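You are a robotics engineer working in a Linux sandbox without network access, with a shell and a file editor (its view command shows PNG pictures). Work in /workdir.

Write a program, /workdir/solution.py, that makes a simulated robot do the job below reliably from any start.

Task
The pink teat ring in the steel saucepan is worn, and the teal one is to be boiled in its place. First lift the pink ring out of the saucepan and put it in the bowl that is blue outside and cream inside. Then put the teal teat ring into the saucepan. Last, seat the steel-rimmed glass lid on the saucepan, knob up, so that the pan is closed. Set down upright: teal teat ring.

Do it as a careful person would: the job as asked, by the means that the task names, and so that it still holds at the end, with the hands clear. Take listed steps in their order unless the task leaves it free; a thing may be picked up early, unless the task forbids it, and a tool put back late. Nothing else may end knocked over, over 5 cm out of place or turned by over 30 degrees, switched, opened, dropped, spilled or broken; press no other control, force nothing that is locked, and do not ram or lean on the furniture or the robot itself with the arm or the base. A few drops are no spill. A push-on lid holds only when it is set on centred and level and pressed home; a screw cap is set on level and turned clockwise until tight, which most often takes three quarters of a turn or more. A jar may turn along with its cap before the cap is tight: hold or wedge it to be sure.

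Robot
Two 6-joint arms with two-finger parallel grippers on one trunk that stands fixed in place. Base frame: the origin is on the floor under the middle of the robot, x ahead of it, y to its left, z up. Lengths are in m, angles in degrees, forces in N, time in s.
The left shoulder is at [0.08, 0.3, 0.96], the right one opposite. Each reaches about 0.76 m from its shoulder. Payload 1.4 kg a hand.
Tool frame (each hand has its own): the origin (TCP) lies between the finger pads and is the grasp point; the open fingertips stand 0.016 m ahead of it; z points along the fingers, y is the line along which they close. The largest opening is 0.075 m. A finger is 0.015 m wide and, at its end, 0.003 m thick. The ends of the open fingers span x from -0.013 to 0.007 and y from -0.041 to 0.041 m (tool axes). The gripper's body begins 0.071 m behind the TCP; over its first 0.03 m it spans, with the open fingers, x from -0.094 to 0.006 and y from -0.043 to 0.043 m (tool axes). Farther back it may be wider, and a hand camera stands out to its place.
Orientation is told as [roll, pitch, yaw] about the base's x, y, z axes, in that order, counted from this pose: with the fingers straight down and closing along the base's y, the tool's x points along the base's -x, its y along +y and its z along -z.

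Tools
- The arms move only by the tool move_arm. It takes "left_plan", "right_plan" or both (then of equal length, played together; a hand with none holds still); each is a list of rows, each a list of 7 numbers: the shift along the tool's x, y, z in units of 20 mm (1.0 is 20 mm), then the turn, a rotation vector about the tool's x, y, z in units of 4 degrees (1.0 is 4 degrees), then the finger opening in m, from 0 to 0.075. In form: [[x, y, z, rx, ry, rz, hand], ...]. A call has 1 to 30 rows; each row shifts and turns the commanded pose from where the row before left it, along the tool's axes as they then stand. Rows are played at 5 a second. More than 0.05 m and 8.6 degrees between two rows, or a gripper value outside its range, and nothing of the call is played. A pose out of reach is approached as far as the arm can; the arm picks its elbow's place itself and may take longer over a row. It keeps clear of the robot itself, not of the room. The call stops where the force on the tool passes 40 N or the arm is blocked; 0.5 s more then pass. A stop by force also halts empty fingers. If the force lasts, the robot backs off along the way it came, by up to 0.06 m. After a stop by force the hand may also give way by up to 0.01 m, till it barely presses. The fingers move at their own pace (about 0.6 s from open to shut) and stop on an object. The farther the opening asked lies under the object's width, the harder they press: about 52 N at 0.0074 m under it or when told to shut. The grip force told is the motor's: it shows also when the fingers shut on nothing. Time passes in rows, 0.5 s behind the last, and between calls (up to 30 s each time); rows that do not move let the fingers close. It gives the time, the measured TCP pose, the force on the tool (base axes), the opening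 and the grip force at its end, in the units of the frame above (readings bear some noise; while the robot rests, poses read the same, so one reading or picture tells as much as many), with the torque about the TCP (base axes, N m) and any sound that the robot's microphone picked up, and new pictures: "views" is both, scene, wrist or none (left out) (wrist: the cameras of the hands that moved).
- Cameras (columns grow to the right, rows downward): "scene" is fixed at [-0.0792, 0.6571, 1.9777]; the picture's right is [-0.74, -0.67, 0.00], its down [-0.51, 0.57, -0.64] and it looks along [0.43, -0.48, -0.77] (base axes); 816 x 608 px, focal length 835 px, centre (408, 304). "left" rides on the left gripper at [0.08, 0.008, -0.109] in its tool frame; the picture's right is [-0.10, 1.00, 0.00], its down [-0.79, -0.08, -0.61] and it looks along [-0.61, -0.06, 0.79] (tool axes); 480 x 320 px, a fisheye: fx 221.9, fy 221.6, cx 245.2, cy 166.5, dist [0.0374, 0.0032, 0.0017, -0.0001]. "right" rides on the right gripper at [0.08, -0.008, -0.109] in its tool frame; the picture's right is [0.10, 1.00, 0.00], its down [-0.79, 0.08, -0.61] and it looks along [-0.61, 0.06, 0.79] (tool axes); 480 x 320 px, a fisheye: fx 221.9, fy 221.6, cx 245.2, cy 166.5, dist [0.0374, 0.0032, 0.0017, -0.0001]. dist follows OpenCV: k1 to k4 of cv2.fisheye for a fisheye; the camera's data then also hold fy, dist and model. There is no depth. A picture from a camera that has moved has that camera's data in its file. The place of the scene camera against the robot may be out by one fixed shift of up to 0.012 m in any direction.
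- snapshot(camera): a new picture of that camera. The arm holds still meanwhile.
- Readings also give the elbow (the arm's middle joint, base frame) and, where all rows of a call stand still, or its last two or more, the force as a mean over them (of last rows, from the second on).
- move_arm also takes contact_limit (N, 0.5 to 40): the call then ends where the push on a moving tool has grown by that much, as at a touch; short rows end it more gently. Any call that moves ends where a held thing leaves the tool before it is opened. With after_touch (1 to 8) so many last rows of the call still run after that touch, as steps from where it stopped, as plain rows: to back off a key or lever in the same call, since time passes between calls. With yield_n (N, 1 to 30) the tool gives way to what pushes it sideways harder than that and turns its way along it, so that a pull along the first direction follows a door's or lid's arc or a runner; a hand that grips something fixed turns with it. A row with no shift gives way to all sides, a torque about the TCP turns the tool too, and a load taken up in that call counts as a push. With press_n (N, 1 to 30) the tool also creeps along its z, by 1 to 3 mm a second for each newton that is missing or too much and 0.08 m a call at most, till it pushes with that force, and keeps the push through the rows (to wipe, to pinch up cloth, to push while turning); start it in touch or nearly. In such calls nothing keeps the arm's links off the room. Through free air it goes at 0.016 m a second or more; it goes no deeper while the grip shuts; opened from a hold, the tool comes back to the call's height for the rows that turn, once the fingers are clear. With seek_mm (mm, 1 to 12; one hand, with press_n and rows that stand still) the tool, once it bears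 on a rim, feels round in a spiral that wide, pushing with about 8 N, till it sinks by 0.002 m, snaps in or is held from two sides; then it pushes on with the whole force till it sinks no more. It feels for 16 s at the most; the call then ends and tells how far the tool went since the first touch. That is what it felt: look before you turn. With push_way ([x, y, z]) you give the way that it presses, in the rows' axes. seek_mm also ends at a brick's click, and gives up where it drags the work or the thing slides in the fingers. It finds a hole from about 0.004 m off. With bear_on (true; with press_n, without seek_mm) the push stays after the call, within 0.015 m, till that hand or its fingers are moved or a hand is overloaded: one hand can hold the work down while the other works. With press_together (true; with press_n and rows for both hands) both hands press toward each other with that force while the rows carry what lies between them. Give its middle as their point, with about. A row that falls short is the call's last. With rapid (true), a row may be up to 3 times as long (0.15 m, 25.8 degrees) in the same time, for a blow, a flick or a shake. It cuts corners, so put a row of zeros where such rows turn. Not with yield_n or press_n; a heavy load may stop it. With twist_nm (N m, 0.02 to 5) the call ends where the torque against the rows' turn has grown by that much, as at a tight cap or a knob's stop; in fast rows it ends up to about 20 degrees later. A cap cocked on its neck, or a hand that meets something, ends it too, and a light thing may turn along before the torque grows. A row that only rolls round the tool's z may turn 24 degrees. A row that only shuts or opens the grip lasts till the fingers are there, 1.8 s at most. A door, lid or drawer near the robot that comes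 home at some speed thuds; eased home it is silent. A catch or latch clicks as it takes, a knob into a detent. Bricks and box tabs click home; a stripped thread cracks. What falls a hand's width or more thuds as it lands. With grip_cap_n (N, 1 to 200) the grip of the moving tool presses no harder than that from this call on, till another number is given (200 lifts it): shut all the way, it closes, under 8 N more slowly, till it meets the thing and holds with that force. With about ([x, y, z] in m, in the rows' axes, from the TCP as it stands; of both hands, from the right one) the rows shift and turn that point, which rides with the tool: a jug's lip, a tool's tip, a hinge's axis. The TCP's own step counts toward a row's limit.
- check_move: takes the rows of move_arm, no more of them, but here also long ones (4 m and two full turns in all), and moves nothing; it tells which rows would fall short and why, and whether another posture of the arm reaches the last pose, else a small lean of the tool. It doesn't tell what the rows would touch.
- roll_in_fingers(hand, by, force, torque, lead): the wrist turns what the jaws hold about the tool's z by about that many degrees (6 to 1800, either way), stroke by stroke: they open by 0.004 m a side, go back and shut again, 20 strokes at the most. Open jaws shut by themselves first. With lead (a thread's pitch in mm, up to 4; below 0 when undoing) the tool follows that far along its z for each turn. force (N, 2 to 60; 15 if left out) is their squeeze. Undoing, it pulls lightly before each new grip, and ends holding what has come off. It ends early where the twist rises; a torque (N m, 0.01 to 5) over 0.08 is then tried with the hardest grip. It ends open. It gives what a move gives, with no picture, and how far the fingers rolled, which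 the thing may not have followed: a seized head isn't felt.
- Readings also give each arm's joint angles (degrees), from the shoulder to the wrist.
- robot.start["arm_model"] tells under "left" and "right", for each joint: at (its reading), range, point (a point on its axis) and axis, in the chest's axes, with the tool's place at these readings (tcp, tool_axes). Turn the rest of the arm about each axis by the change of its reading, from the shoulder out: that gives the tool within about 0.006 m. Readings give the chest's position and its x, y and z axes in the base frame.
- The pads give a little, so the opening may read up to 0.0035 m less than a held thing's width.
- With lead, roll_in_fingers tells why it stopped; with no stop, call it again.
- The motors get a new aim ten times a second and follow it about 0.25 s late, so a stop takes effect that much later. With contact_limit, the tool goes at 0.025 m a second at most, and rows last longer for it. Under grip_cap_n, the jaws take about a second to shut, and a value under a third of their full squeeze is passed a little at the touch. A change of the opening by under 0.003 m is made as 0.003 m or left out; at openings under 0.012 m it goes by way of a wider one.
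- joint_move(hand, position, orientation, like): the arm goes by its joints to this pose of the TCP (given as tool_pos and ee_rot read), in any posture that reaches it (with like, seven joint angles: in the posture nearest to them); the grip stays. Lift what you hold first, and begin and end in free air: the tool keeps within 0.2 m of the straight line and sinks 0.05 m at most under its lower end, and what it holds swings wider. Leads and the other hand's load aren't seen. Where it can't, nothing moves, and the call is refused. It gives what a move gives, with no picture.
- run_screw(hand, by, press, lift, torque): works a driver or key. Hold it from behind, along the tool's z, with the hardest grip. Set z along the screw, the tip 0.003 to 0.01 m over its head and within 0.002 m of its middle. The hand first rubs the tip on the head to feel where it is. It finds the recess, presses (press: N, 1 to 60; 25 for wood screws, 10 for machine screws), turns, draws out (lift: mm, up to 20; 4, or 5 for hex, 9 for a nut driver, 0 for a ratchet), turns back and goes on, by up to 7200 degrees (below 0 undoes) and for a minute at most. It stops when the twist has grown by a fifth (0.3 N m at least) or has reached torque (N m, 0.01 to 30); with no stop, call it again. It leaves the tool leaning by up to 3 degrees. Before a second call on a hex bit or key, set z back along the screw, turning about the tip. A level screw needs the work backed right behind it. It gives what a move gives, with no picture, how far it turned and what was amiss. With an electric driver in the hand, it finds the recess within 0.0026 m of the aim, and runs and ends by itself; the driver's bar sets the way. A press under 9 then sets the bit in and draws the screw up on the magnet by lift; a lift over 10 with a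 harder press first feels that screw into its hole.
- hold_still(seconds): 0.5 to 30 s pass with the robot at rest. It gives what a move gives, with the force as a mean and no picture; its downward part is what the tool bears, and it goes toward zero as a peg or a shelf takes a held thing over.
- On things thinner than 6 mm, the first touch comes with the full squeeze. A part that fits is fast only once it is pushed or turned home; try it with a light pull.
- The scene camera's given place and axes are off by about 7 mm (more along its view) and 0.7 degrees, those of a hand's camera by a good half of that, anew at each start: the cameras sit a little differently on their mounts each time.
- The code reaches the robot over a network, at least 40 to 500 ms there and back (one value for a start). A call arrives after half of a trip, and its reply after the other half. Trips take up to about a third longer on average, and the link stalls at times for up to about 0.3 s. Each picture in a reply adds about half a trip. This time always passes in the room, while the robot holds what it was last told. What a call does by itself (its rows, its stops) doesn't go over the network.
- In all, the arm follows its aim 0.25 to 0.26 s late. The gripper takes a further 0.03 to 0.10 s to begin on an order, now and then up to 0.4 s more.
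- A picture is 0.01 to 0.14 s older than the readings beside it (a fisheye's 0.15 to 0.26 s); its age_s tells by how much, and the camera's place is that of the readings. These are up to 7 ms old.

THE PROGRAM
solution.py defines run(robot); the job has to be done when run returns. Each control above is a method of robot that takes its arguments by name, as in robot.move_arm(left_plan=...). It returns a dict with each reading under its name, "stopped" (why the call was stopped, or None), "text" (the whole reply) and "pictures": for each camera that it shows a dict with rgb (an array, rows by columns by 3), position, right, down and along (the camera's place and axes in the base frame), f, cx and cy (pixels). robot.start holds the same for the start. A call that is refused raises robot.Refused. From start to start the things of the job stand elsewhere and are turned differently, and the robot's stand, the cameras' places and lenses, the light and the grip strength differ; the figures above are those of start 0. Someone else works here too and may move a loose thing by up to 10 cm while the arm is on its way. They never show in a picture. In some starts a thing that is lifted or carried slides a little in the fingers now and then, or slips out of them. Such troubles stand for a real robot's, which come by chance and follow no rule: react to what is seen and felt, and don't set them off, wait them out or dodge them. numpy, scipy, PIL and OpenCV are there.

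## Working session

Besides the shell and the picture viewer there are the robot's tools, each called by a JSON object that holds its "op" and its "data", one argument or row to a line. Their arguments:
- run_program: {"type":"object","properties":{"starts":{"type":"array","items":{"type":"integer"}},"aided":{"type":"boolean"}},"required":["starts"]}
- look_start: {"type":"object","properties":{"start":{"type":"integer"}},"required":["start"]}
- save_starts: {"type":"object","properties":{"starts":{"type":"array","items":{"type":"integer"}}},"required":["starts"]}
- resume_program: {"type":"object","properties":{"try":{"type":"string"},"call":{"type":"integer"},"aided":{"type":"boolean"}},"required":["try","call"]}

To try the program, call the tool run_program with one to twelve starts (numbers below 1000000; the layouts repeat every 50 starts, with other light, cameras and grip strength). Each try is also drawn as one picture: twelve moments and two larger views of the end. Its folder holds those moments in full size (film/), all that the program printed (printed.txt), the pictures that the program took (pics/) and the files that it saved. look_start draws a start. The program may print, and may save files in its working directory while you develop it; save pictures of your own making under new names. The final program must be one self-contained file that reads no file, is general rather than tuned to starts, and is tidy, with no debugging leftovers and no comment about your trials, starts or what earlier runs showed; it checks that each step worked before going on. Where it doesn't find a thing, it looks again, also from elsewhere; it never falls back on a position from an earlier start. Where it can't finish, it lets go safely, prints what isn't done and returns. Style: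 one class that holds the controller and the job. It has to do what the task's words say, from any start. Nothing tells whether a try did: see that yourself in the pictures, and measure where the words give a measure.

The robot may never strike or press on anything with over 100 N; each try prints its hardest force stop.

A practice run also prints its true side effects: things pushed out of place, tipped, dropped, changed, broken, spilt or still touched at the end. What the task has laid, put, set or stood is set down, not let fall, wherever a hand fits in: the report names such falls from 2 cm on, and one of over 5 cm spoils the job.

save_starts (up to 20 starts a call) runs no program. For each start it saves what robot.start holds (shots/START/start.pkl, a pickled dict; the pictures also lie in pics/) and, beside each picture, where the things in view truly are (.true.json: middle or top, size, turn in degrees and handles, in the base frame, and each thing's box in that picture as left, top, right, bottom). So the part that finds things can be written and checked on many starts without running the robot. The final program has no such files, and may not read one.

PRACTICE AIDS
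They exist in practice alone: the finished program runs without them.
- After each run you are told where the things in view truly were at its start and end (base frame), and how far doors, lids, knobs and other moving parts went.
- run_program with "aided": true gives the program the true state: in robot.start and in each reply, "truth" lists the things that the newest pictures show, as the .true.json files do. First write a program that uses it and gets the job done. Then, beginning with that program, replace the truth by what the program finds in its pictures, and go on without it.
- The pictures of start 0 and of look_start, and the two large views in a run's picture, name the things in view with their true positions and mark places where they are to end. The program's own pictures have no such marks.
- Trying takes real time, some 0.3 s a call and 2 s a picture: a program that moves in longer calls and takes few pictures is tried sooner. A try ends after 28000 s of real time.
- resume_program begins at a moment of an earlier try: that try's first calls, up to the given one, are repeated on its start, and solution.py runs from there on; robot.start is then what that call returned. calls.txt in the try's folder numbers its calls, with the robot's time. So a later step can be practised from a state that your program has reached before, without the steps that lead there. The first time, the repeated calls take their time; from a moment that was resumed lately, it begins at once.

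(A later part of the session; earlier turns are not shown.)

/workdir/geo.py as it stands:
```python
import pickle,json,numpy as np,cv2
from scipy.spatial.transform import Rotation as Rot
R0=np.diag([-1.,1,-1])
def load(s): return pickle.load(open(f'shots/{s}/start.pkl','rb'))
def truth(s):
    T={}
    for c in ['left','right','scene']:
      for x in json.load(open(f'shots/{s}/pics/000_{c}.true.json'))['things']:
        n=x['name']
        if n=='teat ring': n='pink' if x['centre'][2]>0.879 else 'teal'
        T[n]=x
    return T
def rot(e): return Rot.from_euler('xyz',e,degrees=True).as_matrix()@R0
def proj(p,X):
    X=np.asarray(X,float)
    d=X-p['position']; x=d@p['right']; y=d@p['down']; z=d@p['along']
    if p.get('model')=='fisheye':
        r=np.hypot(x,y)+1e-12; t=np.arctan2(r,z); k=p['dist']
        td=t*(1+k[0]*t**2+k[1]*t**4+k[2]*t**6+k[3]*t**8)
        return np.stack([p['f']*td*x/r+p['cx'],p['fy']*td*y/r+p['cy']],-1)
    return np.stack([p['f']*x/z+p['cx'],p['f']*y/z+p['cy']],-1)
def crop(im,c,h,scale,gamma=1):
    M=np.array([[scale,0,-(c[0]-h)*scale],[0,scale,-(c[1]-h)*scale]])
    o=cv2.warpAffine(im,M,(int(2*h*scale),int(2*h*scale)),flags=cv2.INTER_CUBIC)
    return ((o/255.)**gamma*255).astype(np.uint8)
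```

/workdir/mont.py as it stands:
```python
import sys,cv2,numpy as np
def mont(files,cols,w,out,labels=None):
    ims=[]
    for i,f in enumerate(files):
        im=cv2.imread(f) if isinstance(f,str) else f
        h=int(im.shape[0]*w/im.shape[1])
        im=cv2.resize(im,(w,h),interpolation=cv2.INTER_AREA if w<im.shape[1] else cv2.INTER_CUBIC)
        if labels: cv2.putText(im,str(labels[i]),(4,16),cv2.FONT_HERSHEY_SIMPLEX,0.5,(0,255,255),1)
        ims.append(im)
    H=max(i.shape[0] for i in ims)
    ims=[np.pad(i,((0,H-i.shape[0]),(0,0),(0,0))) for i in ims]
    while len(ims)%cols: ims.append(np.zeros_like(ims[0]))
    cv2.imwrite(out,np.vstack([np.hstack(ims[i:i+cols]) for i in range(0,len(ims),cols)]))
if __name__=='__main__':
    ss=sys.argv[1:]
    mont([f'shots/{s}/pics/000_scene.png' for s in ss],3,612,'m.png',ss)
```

```bash
cd /workdir; cat > solution.py <<'E'
import os, sys, pickle, time
import numpy as np
from scipy.spatial.transform import Rotation as Rot
R0=np.diag([-1.,1,-1])
def rot(e): return Rot.from_euler('xyz',e,degrees=True).as_matrix()@R0
def ori(head,tilt,roll=0):
    return Rot.from_euler('ZY',[head,-tilt],degrees=True).as_matrix()@R0@Rot.from_euler('z',roll,degrees=True).as_matrix()
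def euler(R): return Rot.from_matrix(R@R0).as_euler('xyz',degrees=True)
def run(robot):
    print(os.getcwd(), sys.path, os.listdir('.'), os.path.exists('/workdir/kin.py'))
    print([a for a in dir(robot) if not a.startswith('_')])
    log=[]
    last=robot.start
    cmd={h:(np.array(last[h+'_tool_pos']),rot(last[h+'_ee_rot'])) for h in ['left','right']}
    def go(h,p,R,gap=0.075,views='none',step=0.03,**k):
        nonlocal last
        p=np.array(p,float)
        p0,Rc=cmd[h]
        w=Rot.from_matrix(Rc.T@R).as_rotvec()
        n=int(max(1,np.ceil(np.linalg.norm(p-p0)/step),np.ceil(np.degrees(np.linalg.norm(w))/6)))
        rows=[]
        for i in range(n):
            Ri=Rc@Rot.from_rotvec(w*i/n).as_matrix()
            rows.append([*(Ri.T@(p-p0)/n/0.02),*(np.degrees(w)/n/4),gap])
        rows=[[float(v) for v in r] for r in rows]
        last=robot.move_arm(**{h+'_plan':rows},views=views,**k)
        cmd[h]=(p,R)
        m=np.array(last[h+'_tool_pos']); Rm=rot(last[h+'_ee_rot'])
        print(h,'t',last['time'],'n',n,'cmd',p,'err mm',np.round((m-p)*1000,1),'rot err',np.round(Rot.from_matrix(Rm@R.T).as_rotvec(degrees=True),1),'F',last[h+'_force'],last['stopped'],last[h+'_joint angles'])
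        log.append(dict(last,cmd=dict(cmd)))
    def snap(c):
        r=robot.snapshot(camera=c); log.append(dict(r,cmd=dict(cmd))); return r
    for h in ['left','right']:
        go(h,cmd[h][0]+[0,0,0.12],cmd[h][1])
    print(last['text'])
    go('left',[0.40,0.3,1.05],ori(0,20))
    r=snap('left'); print(r['text'], r.keys())
    go('left',[0.40,0.3,1.05],ori(0,20))
    go('left',[0.40,0.3,1.05],ori(0,20))
    go('right',[0.40,-0.2,1.08],ori(30,25)); snap('right')
    snap('scene')
    go('left',[0.45,0.2,1.08],ori(-20,25)); snap('left')
    go('left',[0.5,0.12,1.04],ori(-24,30)); snap('left')
    go('left',[0.55,0.08,0.99],ori(-24,35)); snap('left'); snap('scene'); snap('right')
    go('left',[0.56,0.31,1.0],ori(0,35)); snap('left')
    go('left',[0.60,0.315,0.95],ori(0,35)); snap('left')
    go('left',[0.66,0.25,1.0],ori(-6,50)); snap('left')
    go('left',[0.74,0.225,0.97],ori(-6,62)); snap('left')
    go('left',[0.78,0.22,0.95],ori(-6,68)); snap('left'); snap('scene')
    go('left',[0.5,0.2,1.05],ori(-6,40))
    go('right',[0.5,-0.2,1.02],ori(12,25)); snap('right')
    go('right',[0.5,0.05,1.03],ori(38,40)); snap('right')
    pickle.dump(log,open('log.pkl','wb'))
E
```

```text
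(no output)
```

{"op": "run_program", "data": {
  "starts": [0],
  "aided": true
}}

```text
start 0: the program ran to its end; ended at 34 s after 33 calls; force stops 0; side effects: none; picture: runs/004_start0/film.png
truly, at the start (base frame, m): teat ring middle [0.55, 0.08, 0.881], turned -90.0 degrees; cereal bowl middle [0.507, -0.217, 0.884], turned 0.0 degrees; teat ring middle [0.802, 0.216, 0.876], turned -11.0 degrees; saucepan middle [0.633, 0.08, 0.899], turned 0.0 degrees; saucepan lid middle [0.62, 0.315, 0.879], turned -136.0 degrees; top drawer middle [0.599, 0.247, 0.706], slid to 0.0 (shut 0.0, open 0.38); kitchen scale tare button middle [0.682, -0.329, 0.869], slid to -0.0 (shut 0.0, open 0.002); teat cover middle [0.687, 0.633, 0.875], turned -90.0 degrees; pan cupboard left door middle [0.419, -0.236, 0.454], turned to 0.0 degrees (shut 0.0, open 100.0)
truly, at the end (base frame, m): teat ring middle [0.55, 0.08, 0.881], turned -90.0 degrees; cereal bowl middle [0.507, -0.217, 0.884], turned 0.0 degrees; teat ring middle [0.802, 0.216, 0.876], turned -11.0 degrees; saucepan middle [0.633, 0.08, 0.899], turned 0.0 degrees; saucepan lid middle [0.62, 0.315, 0.879], turned -136.0 degrees; top drawer middle [0.599, 0.247, 0.706], slid to 0.0 (shut 0.0, open 0.38); spare teat cover middle [0.85, 0.3, 0.875], turned -90.0 degrees; measuring jug middle [0.88, -0.147, 0.922], turned -90.0 degrees
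truly, parts that move: top drawer slides from 0 (shut) to 380 (open) mm: 0 at the start, 0 to 0 on the way, 0 at the end; kitchen scale tare button slides from 0 (shut) to 2 (open) mm: -0 at the start, -0 to -0 on the way, -0 at the end; pan cupboard left door turns from 0 (shut) to 100 (open) degrees: 0 at the start, 0 to 0 on the way, 0 at the end; kettle switch turns from 0 (shut) to 14 (open) degrees: 0 at the start, 0 to 0 on the way, 0 at the end
ts allow a turn about the tool's z of: [120.0, -120.0]
chest position: [0.0001, -0.0001, 0.9599]
chest axes: [[1.0, 0.0, 0.0], [0.0, 1.0, 0.0], [0.0, 0.0, 1.0]]
left t 4.5 n 4 cmd [0.4  0.3  1.05] err mm [ 0.9  0.  -1. ] rot err [ 0.2  0.8 -0.1] F [6.2, -0.4, 4.7] None [0.1, 8.9, 0.0, 78.9, 73.0, 90.2, -0.1]
taken dict_keys(['stopped', 'text', 'taken', 'truth', 'pictures'])
left t 5.8 n 1 cmd [0.4  0.3  1.05] err mm [ 0.9  0.1 -1.1] rot err [ 0.2  0.8 -0.1] F [4.0, 0.3, 2.4] None [0.1, 8.9, 0.0, 78.9, 73.0, 90.2, -0.1]
left t 6.7 n 1 cmd [0.4  0.3  1.05] err mm [ 0.9  0.1 -1.1] rot err [ 0.2  0.8 -0.1] F [3.9, -0.3, 1.9] None [0.1, 8.9, 0.0, 78.9, 73.0, 90.2, -0.1]
right t 8.9 n 7 cmd [ 0.4  -0.2   1.08] err mm [-4.4 -0.6  0.2] rot err [-0.3  0.4 -0.5] F [-4.6, -2.9, -4.7] None [15.4, 8.5, 0.0, 72.9, 74.8, 84.4, -12.8]
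left t 11.1 n 4 cmd [0.45 0.2  1.08] err mm [1.2 2.  2. ] rot err [-0.1 -0.7  0.5] F [-7.0, 1.8, -6.0] None [13.7, 20.4, 0.0, 57.4, 76.6, 87.7, -5.3]
left t 13.0 n 4 cmd [0.5  0.12 1.04] err mm [-2.8  3.9  3.1] rot err [-0.   0.1 -0. ] F [-10.2, 5.2, -6.2] None [21.7, 30.0, 0.0, 54.2, 65.9, 88.8, -2.0]
left t 14.8 n 3 cmd [0.55 0.08 0.99] err mm [-2.6  2.1  3.3] rot err [-0.3 -0.1 -0.1] F [3.2, -0.1, 1.2] None [24.0, 38.3, 0.0, 54.5, 52.0, 89.8, 0.1]
left t 18.4 n 8 cmd [0.56 0.31 1.  ] err mm [ 1.1 -0.6 -6.5] rot err [0.  0.8 0. ] F [9.6, 1.1, 2.6] None [-1.2, 29.9, 0.0, 67.5, 48.4, 89.3, -1.0]
left t 20.1 n 3 cmd [0.6   0.315 0.95 ] err mm [-3.7 -1.7  2.6] rot err [0.1 0.1 0.2] F [-9.3, -1.2, -2.9] None [-1.6, 38.1, 0.0, 64.0, 43.0, 89.3, -1.2]
left t 22.0 n 4 cmd [0.66 0.25 1.  ] err mm [-1.9  3.3  3.8] rot err [-0.1 -0.1  0.2] F [-12.9, 1.4, -4.3] None [4.2, 41.2, 0.0, 55.0, 33.7, 88.7, -0.9]
left t 23.9 n 3 cmd [0.74  0.225 0.97 ] err mm [0.5 1.9 3.5] rot err [ 0.1 -0.5  0.1] F [-6.5, 1.1, 0.2] None [6.2, 56.4, 0.0, 43.4, 17.6, 90.3, 0.0]
left t 25.6 n 2 cmd [0.78 0.22 0.95] err mm [1.2 3.6 9.4] rot err [ 0.  -1.3  0.1] F [-16.3, 1.4, -1.1] None [6.1, 68.3, 0.0, 29.0, 13.3, 90.3, 0.0]
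left t 29.1 n 10 cmd [0.5  0.2  1.05] err mm [ 2.4  0.9 -1.6] rot err [-0.3 -0.4 -0.3] F [5.2, -0.8, 2.8] None [13.8, 13.9, 0.0, 79.8, 46.1, 94.7, 5.8]
right t 30.6 n 4 cmd [ 0.5  -0.2   1.02] err mm [-4.1  1.6  0.6] rot err [0.  0.4 0.6] F [-3.8, -1.1, -1.2] None [13.1, 27.9, 0.0, 61.1, 66.4, 90.1, 0.4]
right t 33.5 n 9 cmd [0.5  0.05 1.03] err mm [-2.3 -4.8  0.7] rot err [ 0.2  0.3 -0.5] F [-8.1, -7.2, -4.9] None [38.3, 43.7, 0.0, 38.5, 57.9, 90.3, 0.8]
```

```bash
cd /workdir; ls runs/004_start0 runs/004_start0/*/; head -40 runs/004_start0/printed.txt; head -20 runs/004_start0/calls.txt; python3 -c "
from mont import mont
import glob
f=sorted(x for x in glob.glob('runs/004_start0/pics/*.png') if 'scene' not in x)
mont(f,4,480,'m1.png',[x.split('/')[-1] for x in f])
f=sorted(x for x in glob.glob('runs/004_start0/pics/*.png') if 'scene' in x)
mont(f,2,816,'m2.png',[x.split('/')[-1] for x in f])
"
```

```text
runs/004_start0:
calls.txt
film
film.png
log.pkl
pics
printed.txt
solution.py

runs/004_start0/film/:
00_0s.png
01_6s.png
02_6s.png
03_9s.png
04_15s.png
05_15s.png
06_15s.png
07_22s.png
08_26s.png
09_33s.png
10_33s.png
11_34s.png

runs/004_start0/pics/:
000_left.json
000_left.png
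000_right.json
000_right.png
000_scene.json
000_scene.png
004_left.json
004_left.png
009_right.json
009_right.png
010_scene.json
010_scene.png
012_left.json
012_left.png
014_left.json
014_left.png
017_left.json
017_left.png
018_scene.json
018_scene.png
019_right.json
019_right.png
021_left.json
021_left.png
023_left.json
023_left.png
026_left.json
026_left.png
028_left.json
028_left.png
030_left.json
030_left.png
031_scene.json
031_scene.png
034_right.json
034_right.png
037_right.json
037_right.png
['Refused', 'start']
left t 1.4 n 4 cmd [0.398  0.3    1.0048] err mm [-0.5  0.1  0.4] rot err [-0.  -0.1  0. ] F [-4.7, -0.7, -2.6] None [0.3, 24.9, 0.0, 68.3, 86.3, 90.5, -0.3]
right t 3.0 n 4 cmd [ 0.3055 -0.3003  1.0042] err mm [-1.5 -0.8 -2.1] rot err [-0.   0.6 -0.1] F [1.1, 0.2, -1.5] None [0.0, 4.1, 0.0, 95.5, 81.0, 90.3, -0.3]
time: 3.0
left_tool_pos: [0.3976, 0.3002, 1.0053]
left_ee_rot: [0.5, -0.6, -0.5]
left_force: [-3.3, 0.4, -1.9]
left_wrist_torque: [-0.01, -0.03, 0.01]
left_finger_gap: 0.075
left_grip_force: 0.1
left_joint angles: [0.3, 24.9, 0.0, 68.2, 86.3, 90.5, -0.3]
left_elbow: [0.191, 0.2989, 1.1989]
right_tool_pos: [0.304, -0.3011, 1.0021]
right_ee_rot: [-0.3, 0.6, 0.3]
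right_force: [1.1, 0.2, -1.5]
right_wrist_torque: [-0.02, -0.07, 0.01]
right_finger_gap: 0.075
right_grip_force: 0.0
right_joint angles: [0.0, 4.1, 0.0, 95.5, 81.0, 90.3, -0.3]
right_elbow: [0.0993, -0.3002, 1.223]
right joints allow a turn about the tool's z of: [120.0, -120.0]
chest position: [0.0001, -0.0001, 0.9599]
chest axes: [[1.0, 0.0, 0.0], [0.0, 1.0, 0.0], [0.0, 0.0, 1.0]]
left t 4.5 n 4 cmd [0.4  0.3  1.05] err mm [ 0.9  0.  -1. ] rot err [ 0.2  0.8 -0.1] F [6.2, -0.4, 4.7] None [0.1, 8.9, 0.0, 78.9, 73.0, 90.2, -0.1]
taken dict_keys(['stopped', 'text', 'taken', 'truth', 'pictures'])
left t 5.8 n 1 cmd [0.4  0.3  1.05] err mm [ 0.9  0.1 -1.1] rot err [ 0.2  0.8 -0.1] F [4.0, 0.3, 2.4] None [0.1, 8.9, 0.0, 78.9, 73.0, 90.2, -0.1]
left t 6.7 n 1 cmd [0.4  0.3  1.05] err mm [ 0.9  0.1 -1.1] rot err [ 0.2  0.8 -0.1] F [3.9, -0.3, 1.9] None [0.1, 8.9, 0.0, 78.9, 73.0, 90.2, -0.1]
right t 8.9 n 7 cmd [ 0.4  -0.2   1.08] err mm [-4.4 -0.6  0.2] rot err [-0.3  0.4 -0.5] F [-4.6, -2.9, -4.7] None [15.4, 8.5, 0.0, 72.9, 74.8, 84.4, -12.8]
left t 11.1 n 4 cmd [0.45 0.2  1.08] err mm [1.2 2.  2. ] rot err [-0.1 -0.7  0.5] F [-7.0, 1.8, -6.0] None [13.7, 20.4, 0.0, 57.4, 76.6, 87.7, -5.3]
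left t 13.0 n 4 cmd [0.5  0.12 1.04] err mm [-2.8  3.9  3.1] rot err [-0.   0.1 -0. ] F [-10.2, 5.2, -6.2] None [21.7, 30.0, 0.0, 54.2, 65.9, 88.8, -2.0]
left t 14.8 n 3 cmd [0.55 0.08 0.99] err mm [-2.6  2.1  3.3] rot err [-0.3 -0.1 -0.1] F [3.2, -0.1, 1.2] None [24.0, 38.3, 0.0, 54.5, 52.0, 89.8, 0.1]
left t 18.4 n 8 cmd [0.56 0.31 1.  ] err mm [ 1.1 -0.6 -6.5] rot err [0.  0.8 0. ] F [9.6, 1.1, 2.6] None [-1.2, 29.9, 0.0, 67.5, 48.4, 89.3, -1.0]
left t 20.1 n 3 cmd [0.6   0.315 0.95 ] err mm [-3.7 -1.7  2.6] rot err [0.1 0.1 0.2] F [-9.3, -1.2, -2.9] None [-1.6, 38.1, 0.0, 64.0, 43.0, 89.3, -1.2]
left t 22.0 n 4 cmd [0.66 0.25 1.  ] err mm [-1.9  3.3  3.8] rot err [-0.1 -0.1  0.2] F [-12.9, 1.4, -4.3] None [4.2, 41.2, 0.0, 55.0, 33.7, 88.7, -0.9]
left t 23.9 n 3 cmd [0.74  0.225 0.97 ] err mm [0.5 1.9 3.5] rot err [ 0.1 -0.5  0.1] F [-6.5, 1.1, 0.2] None [6.2, 56.4, 0.0, 43.4, 17.6, 90.3, 0.0]
left t 25.6 n 2 cmd [0.78 0.22 0.95] err mm [1.2 3.6 9.4] rot err [ 0.  -1.3  0.1] F [-16.3, 1.4, -1.1] None [6.1, 68.3, 0.0, 29.0, 13.3, 90.3, 0.0]
left t 29.1 n 10 cmd [0.5  0.2  1.05] err mm [ 2.4  0.9 -1.6] rot err [-0.3 -0.4 -0.3] F [5.2, -0.8, 2.8] None [13.8, 13.9, 0.0, 79.8, 46.1, 94.7, 5.8]
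right t 30.6 n 4 cmd [ 0.5  -0.2   1.02] err mm [-4.1  1.6  0.6] rot err [0.  0.4 0.6] F [-3.8, -1.1, -1.2] None [13.1, 27.9, 0.0, 61.1, 66.4, 90.1, 0.4]
right t 33.5 n 9 cmd [0.5  0.05 1.03] err mm [-2.3 -4.8  0.7] rot err [ 0.2  0.3 -0.5] F [-8.1, -7.2, -4.9] None [38.3, 43.7, 0.0, 38.5, 57.9, 90.3, 0.8]
1 1.4 s move_arm
2 3.0 s move_arm
3 4.5 s move_arm
4 4.8 s snapshot
5 5.8 s move_arm
6 6.7 s move_arm
7 8.9 s move_arm
8 9.1 s snapshot
9 9.5 s snapshot
10 11.1 s move_arm
11 11.4 s snapshot
12 13.0 s move_arm
13 13.3 s snapshot
14 14.8 s move_arm
15 15.1 s snapshot
16 15.4 s snapshot
17 15.8 s snapshot
18 18.4 s move_arm
19 18.7 s snapshot
20 20.1 s move_arm
```

View /workdir/m1.png

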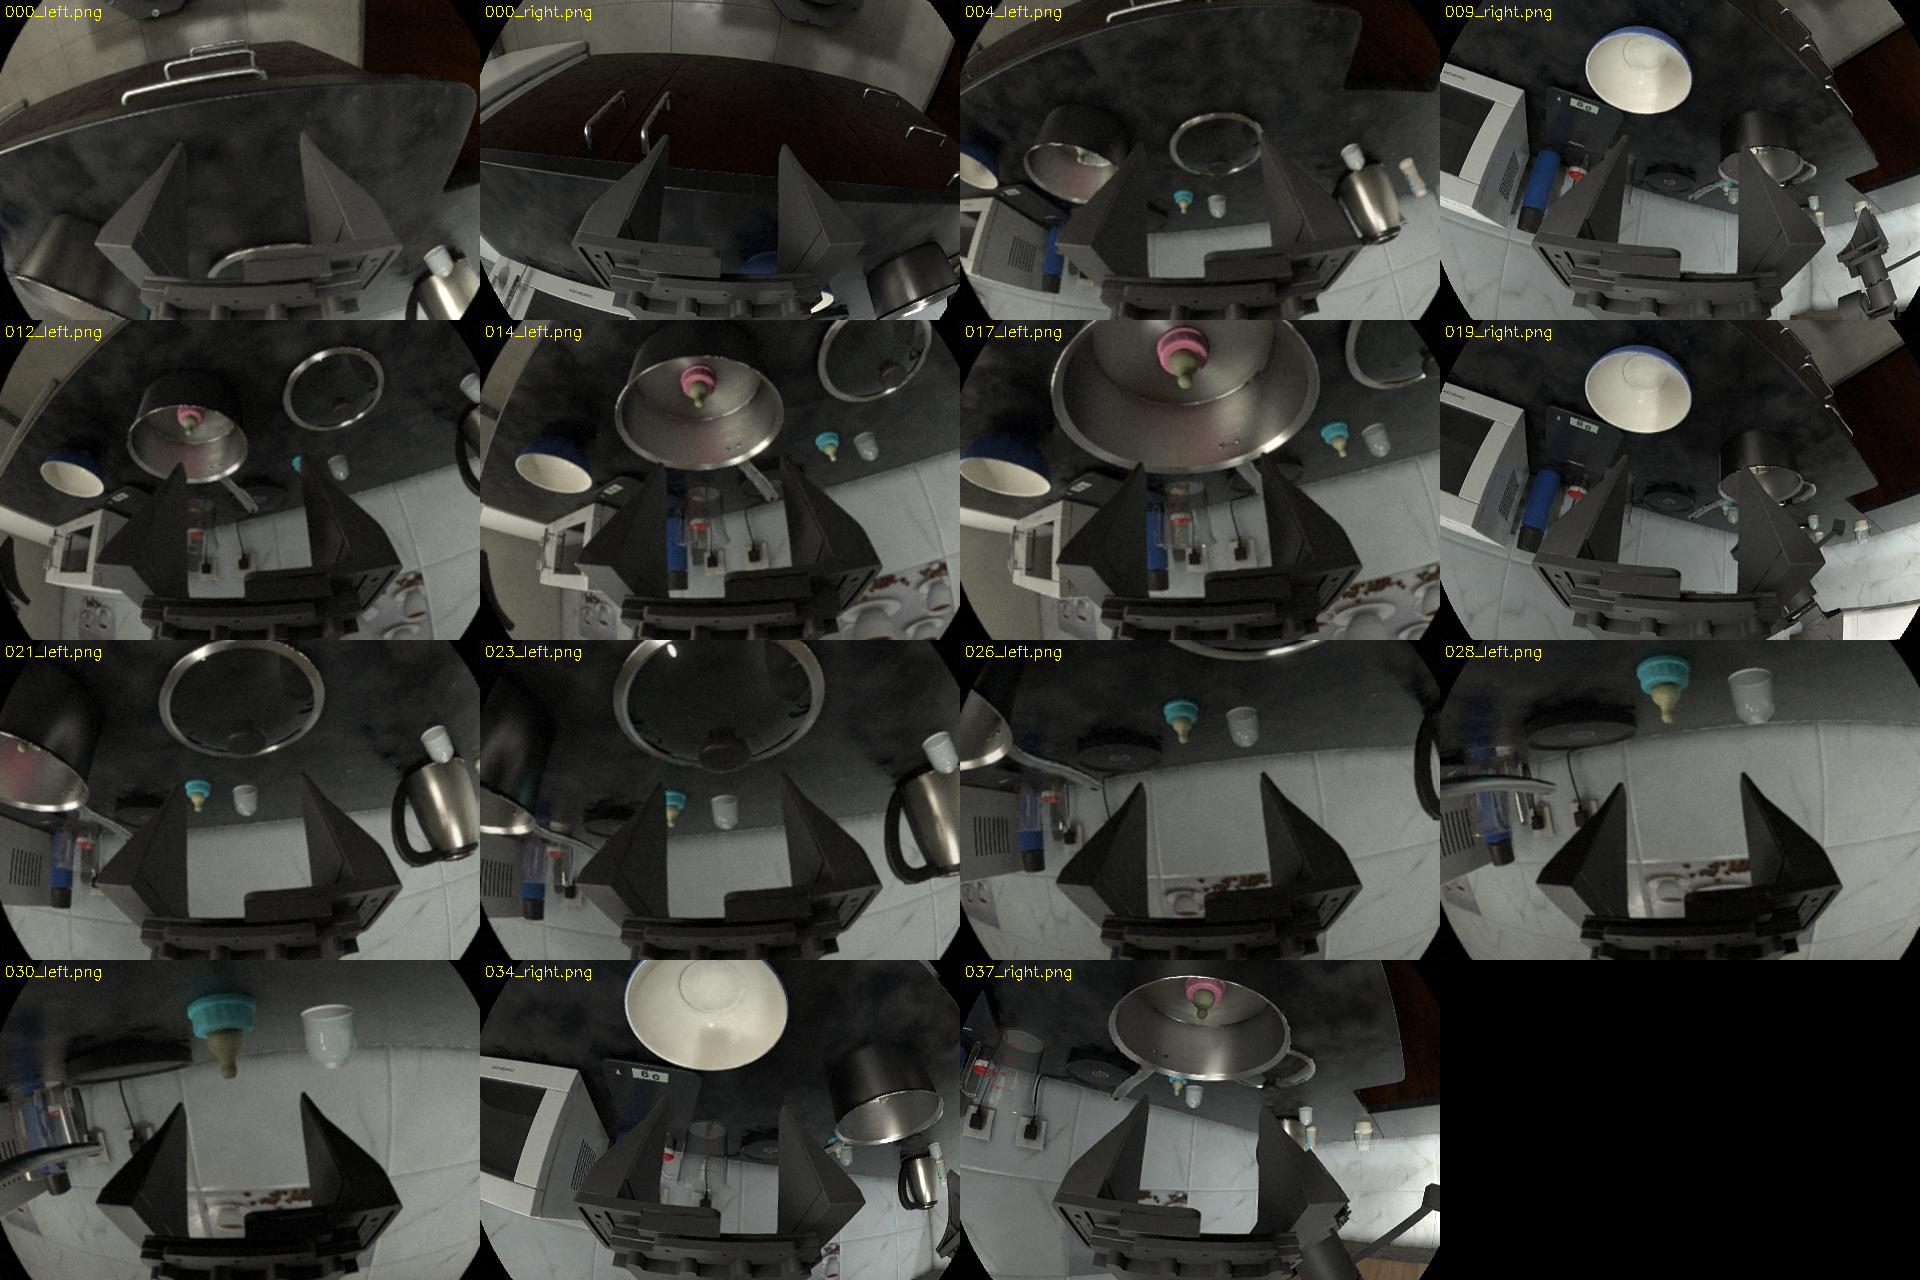

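View /workdir/m2.png

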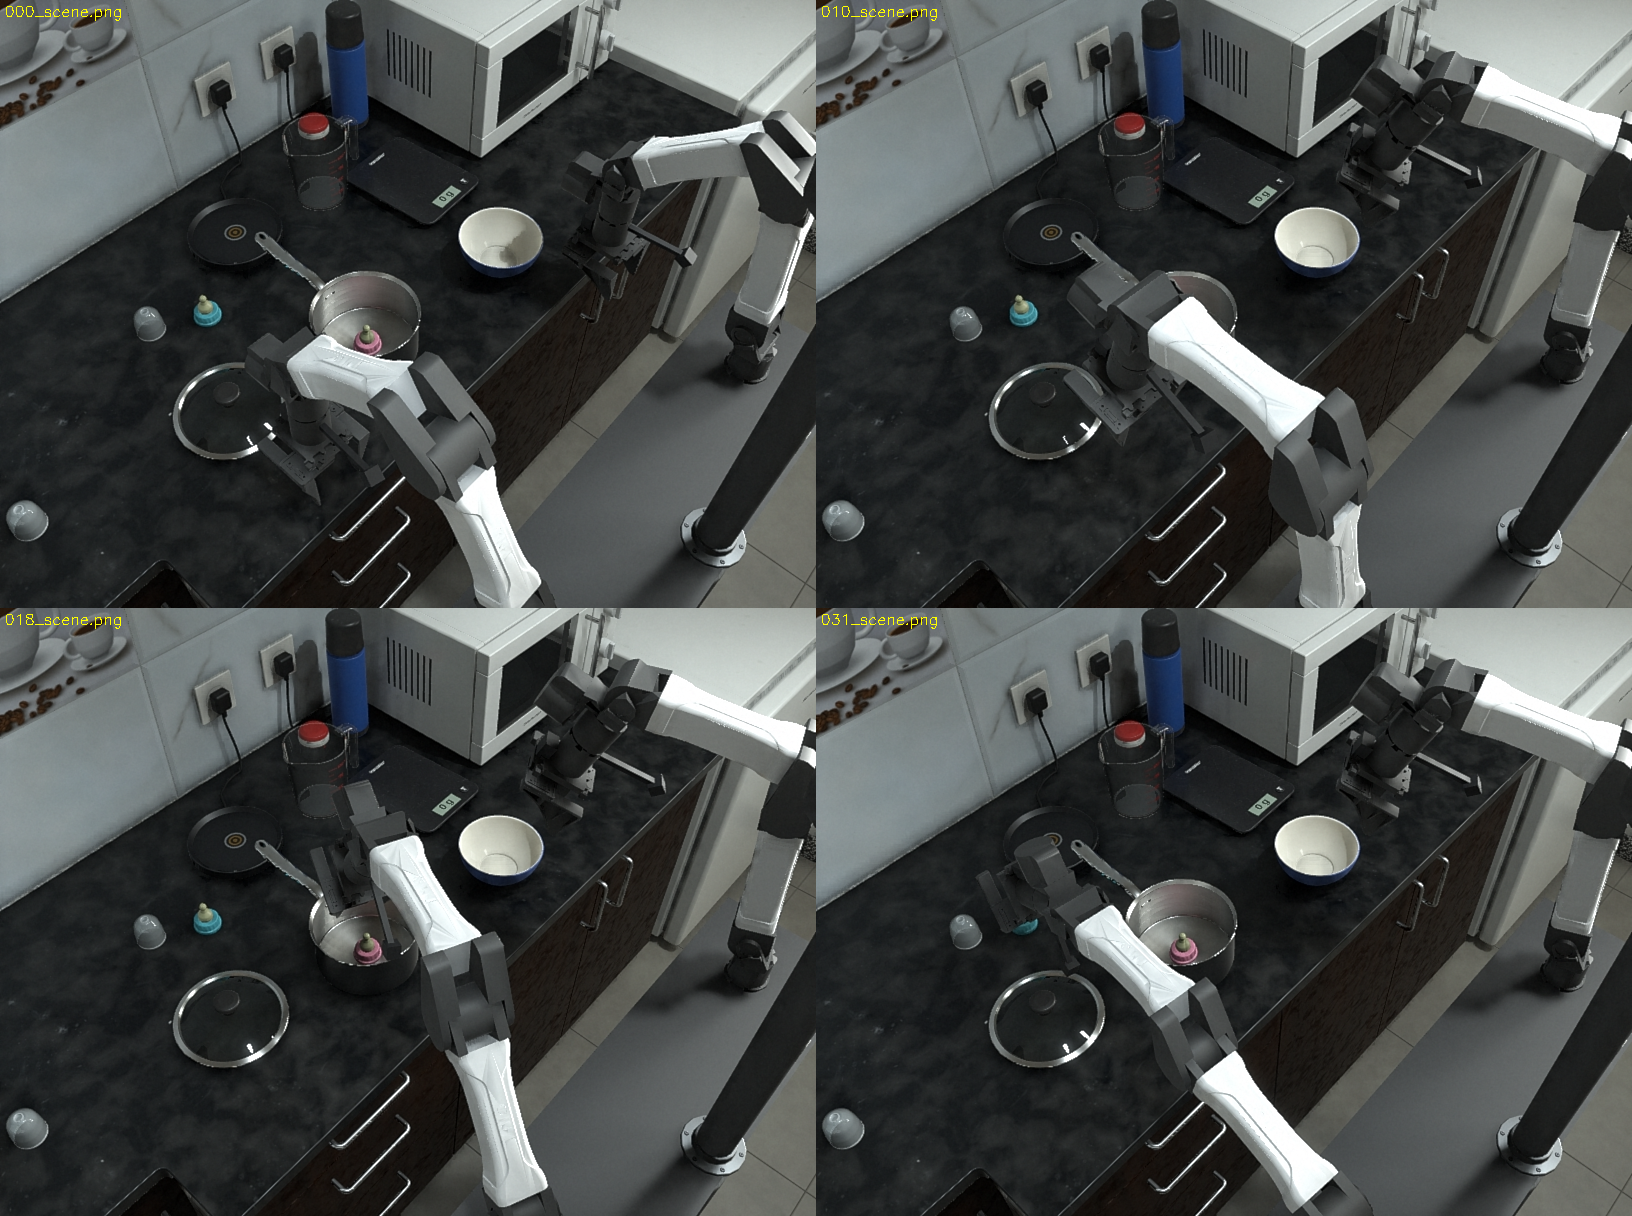

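```bash
cd /workdir; cat > ov.py <<'E'
from geo import *
from mont import mont
import sys
log=pickle.load(open('runs/004_start0/log.pkl','rb'))
a=np.linspace(0,2*np.pi,60)
def circ(c,r,z): return np.c_[c[0]+r*np.cos(a),c[1]+r*np.sin(a),np.full_like(a,z)]
ims=[]
for r in log:
    for c,p in r.get('pictures',{}).items():
        if c=='scene': continue
        S=2
        im=cv2.resize(p['rgb'][...,::-1],None,fx=S,fy=S,interpolation=cv2.INTER_CUBIC)
        im=((im/255.)**0.7*255).astype(np.uint8)
        for X in [circ((.55,.08),.089,.932),circ((.62,.315),.09,.86),circ((.507,-.217),.075,.918),circ((.802,.216),.023,.85),circ((.55,.08),.023,.855),np.array([[.55,.08,.907],[.802,.216,.902],[.62,.315,.908]])]:
            for u in proj(p,X): cv2.circle(im,tuple(int(v) for v in (u+0.5)*S),1,(0,255,0),-1)
        for t in r['truth']:
            b=np.array(t['box'])*S; cv2.rectangle(im,tuple(b[:2].tolist()),tuple(b[2:].tolist()),(255,0,255),1)
        ims.append(im)
mont([ims[i] for i in [1,3,4,6,9,12]],2,960,'m1.png')
E
python3 ov.py
```

```text
Traceback (most recent call last):
  File "/workdir/ov.py", line 17, in <module>
    b=np.array(t['box'])*S; cv2.rectangle(im,tuple(b[:2].tolist()),tuple(b[2:].tolist()),(255,0,255),1)
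               ~^^^^^^^
KeyError: 'box'
```

View /workdir/m1.png

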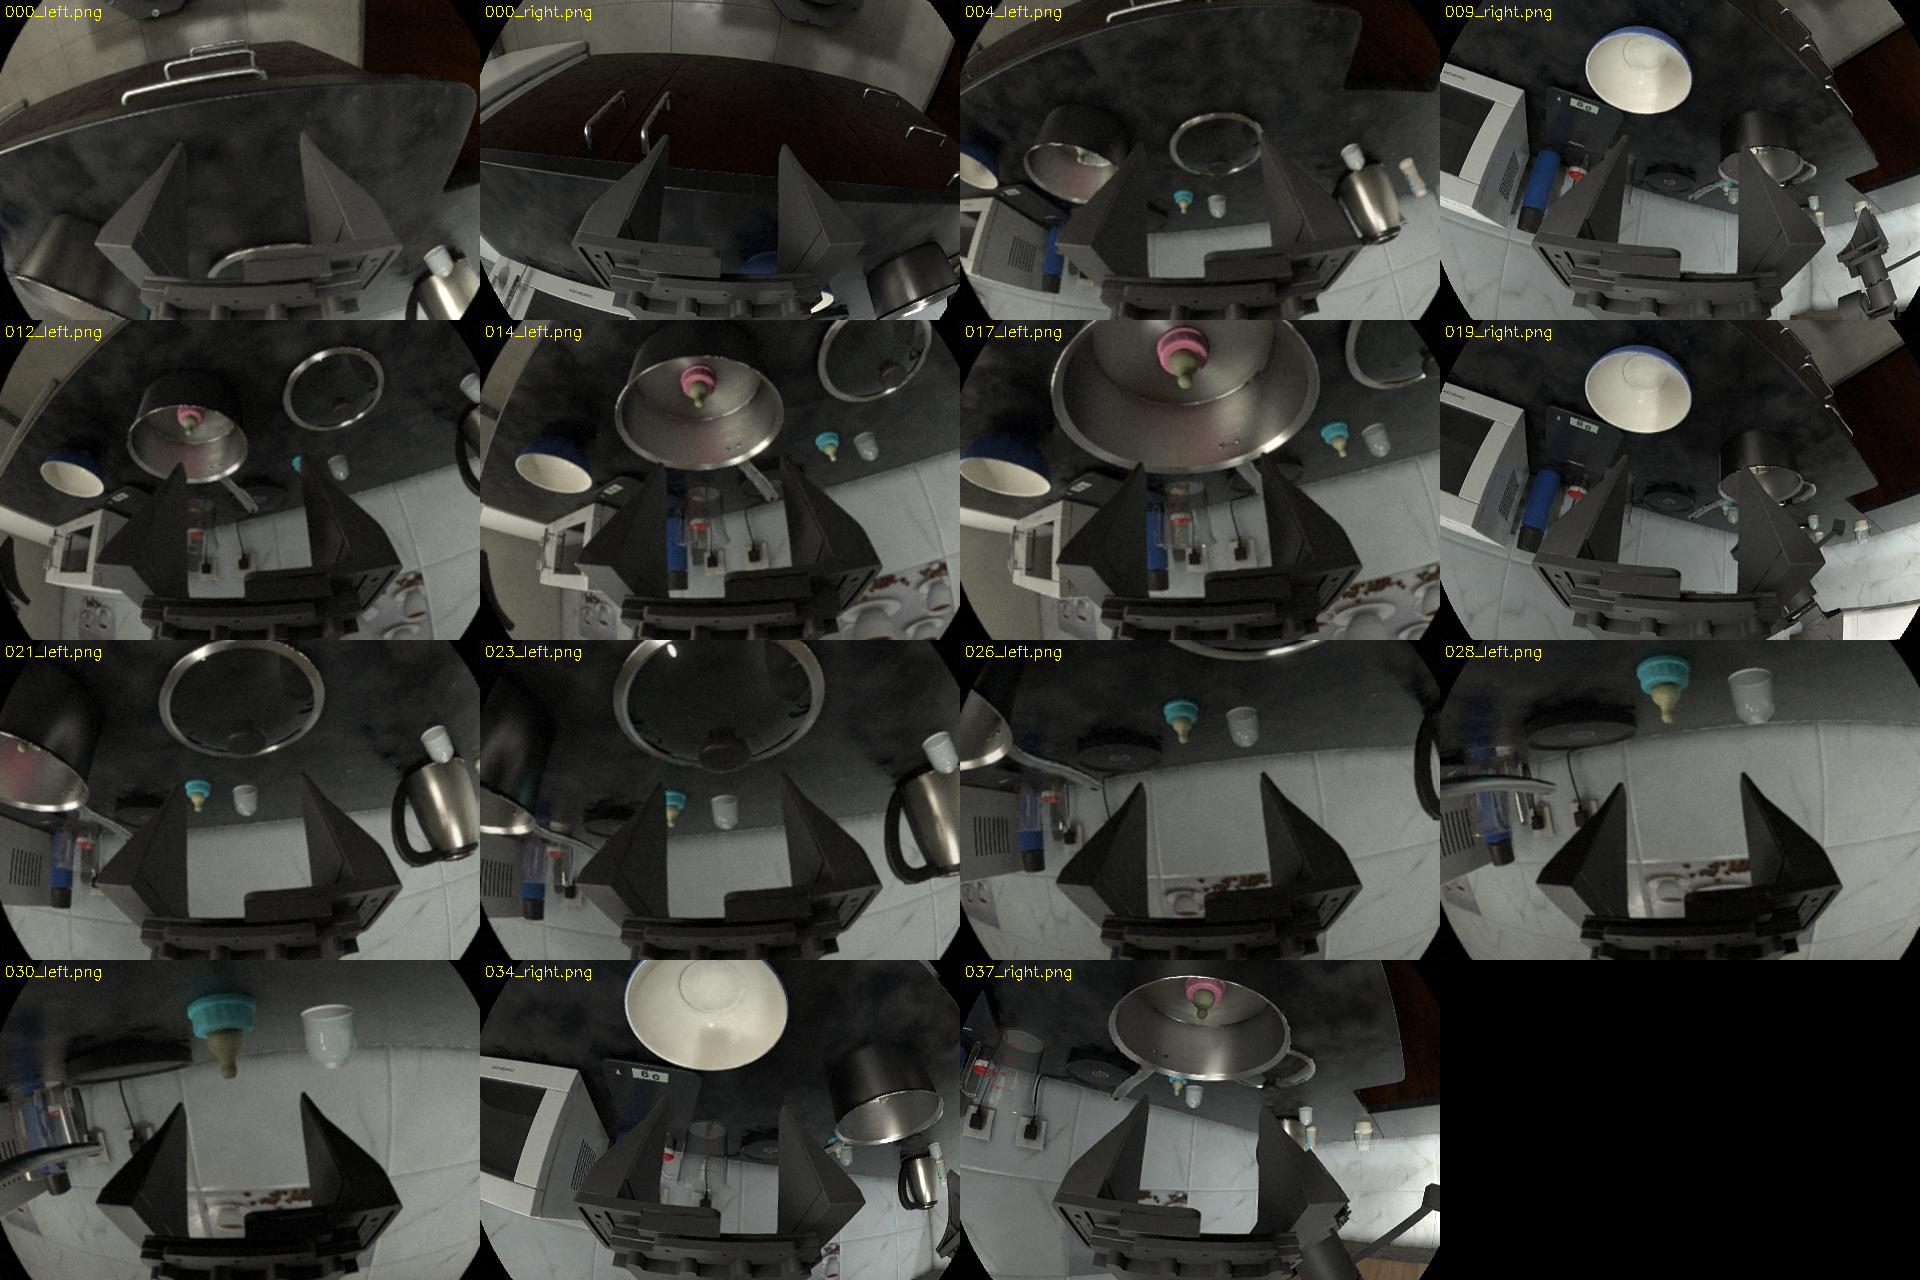

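```bash
cd /workdir; sed -i '/for t in r\[.truth/,+1d' ov.py; python3 ov.py
```

```text
(no output)
```

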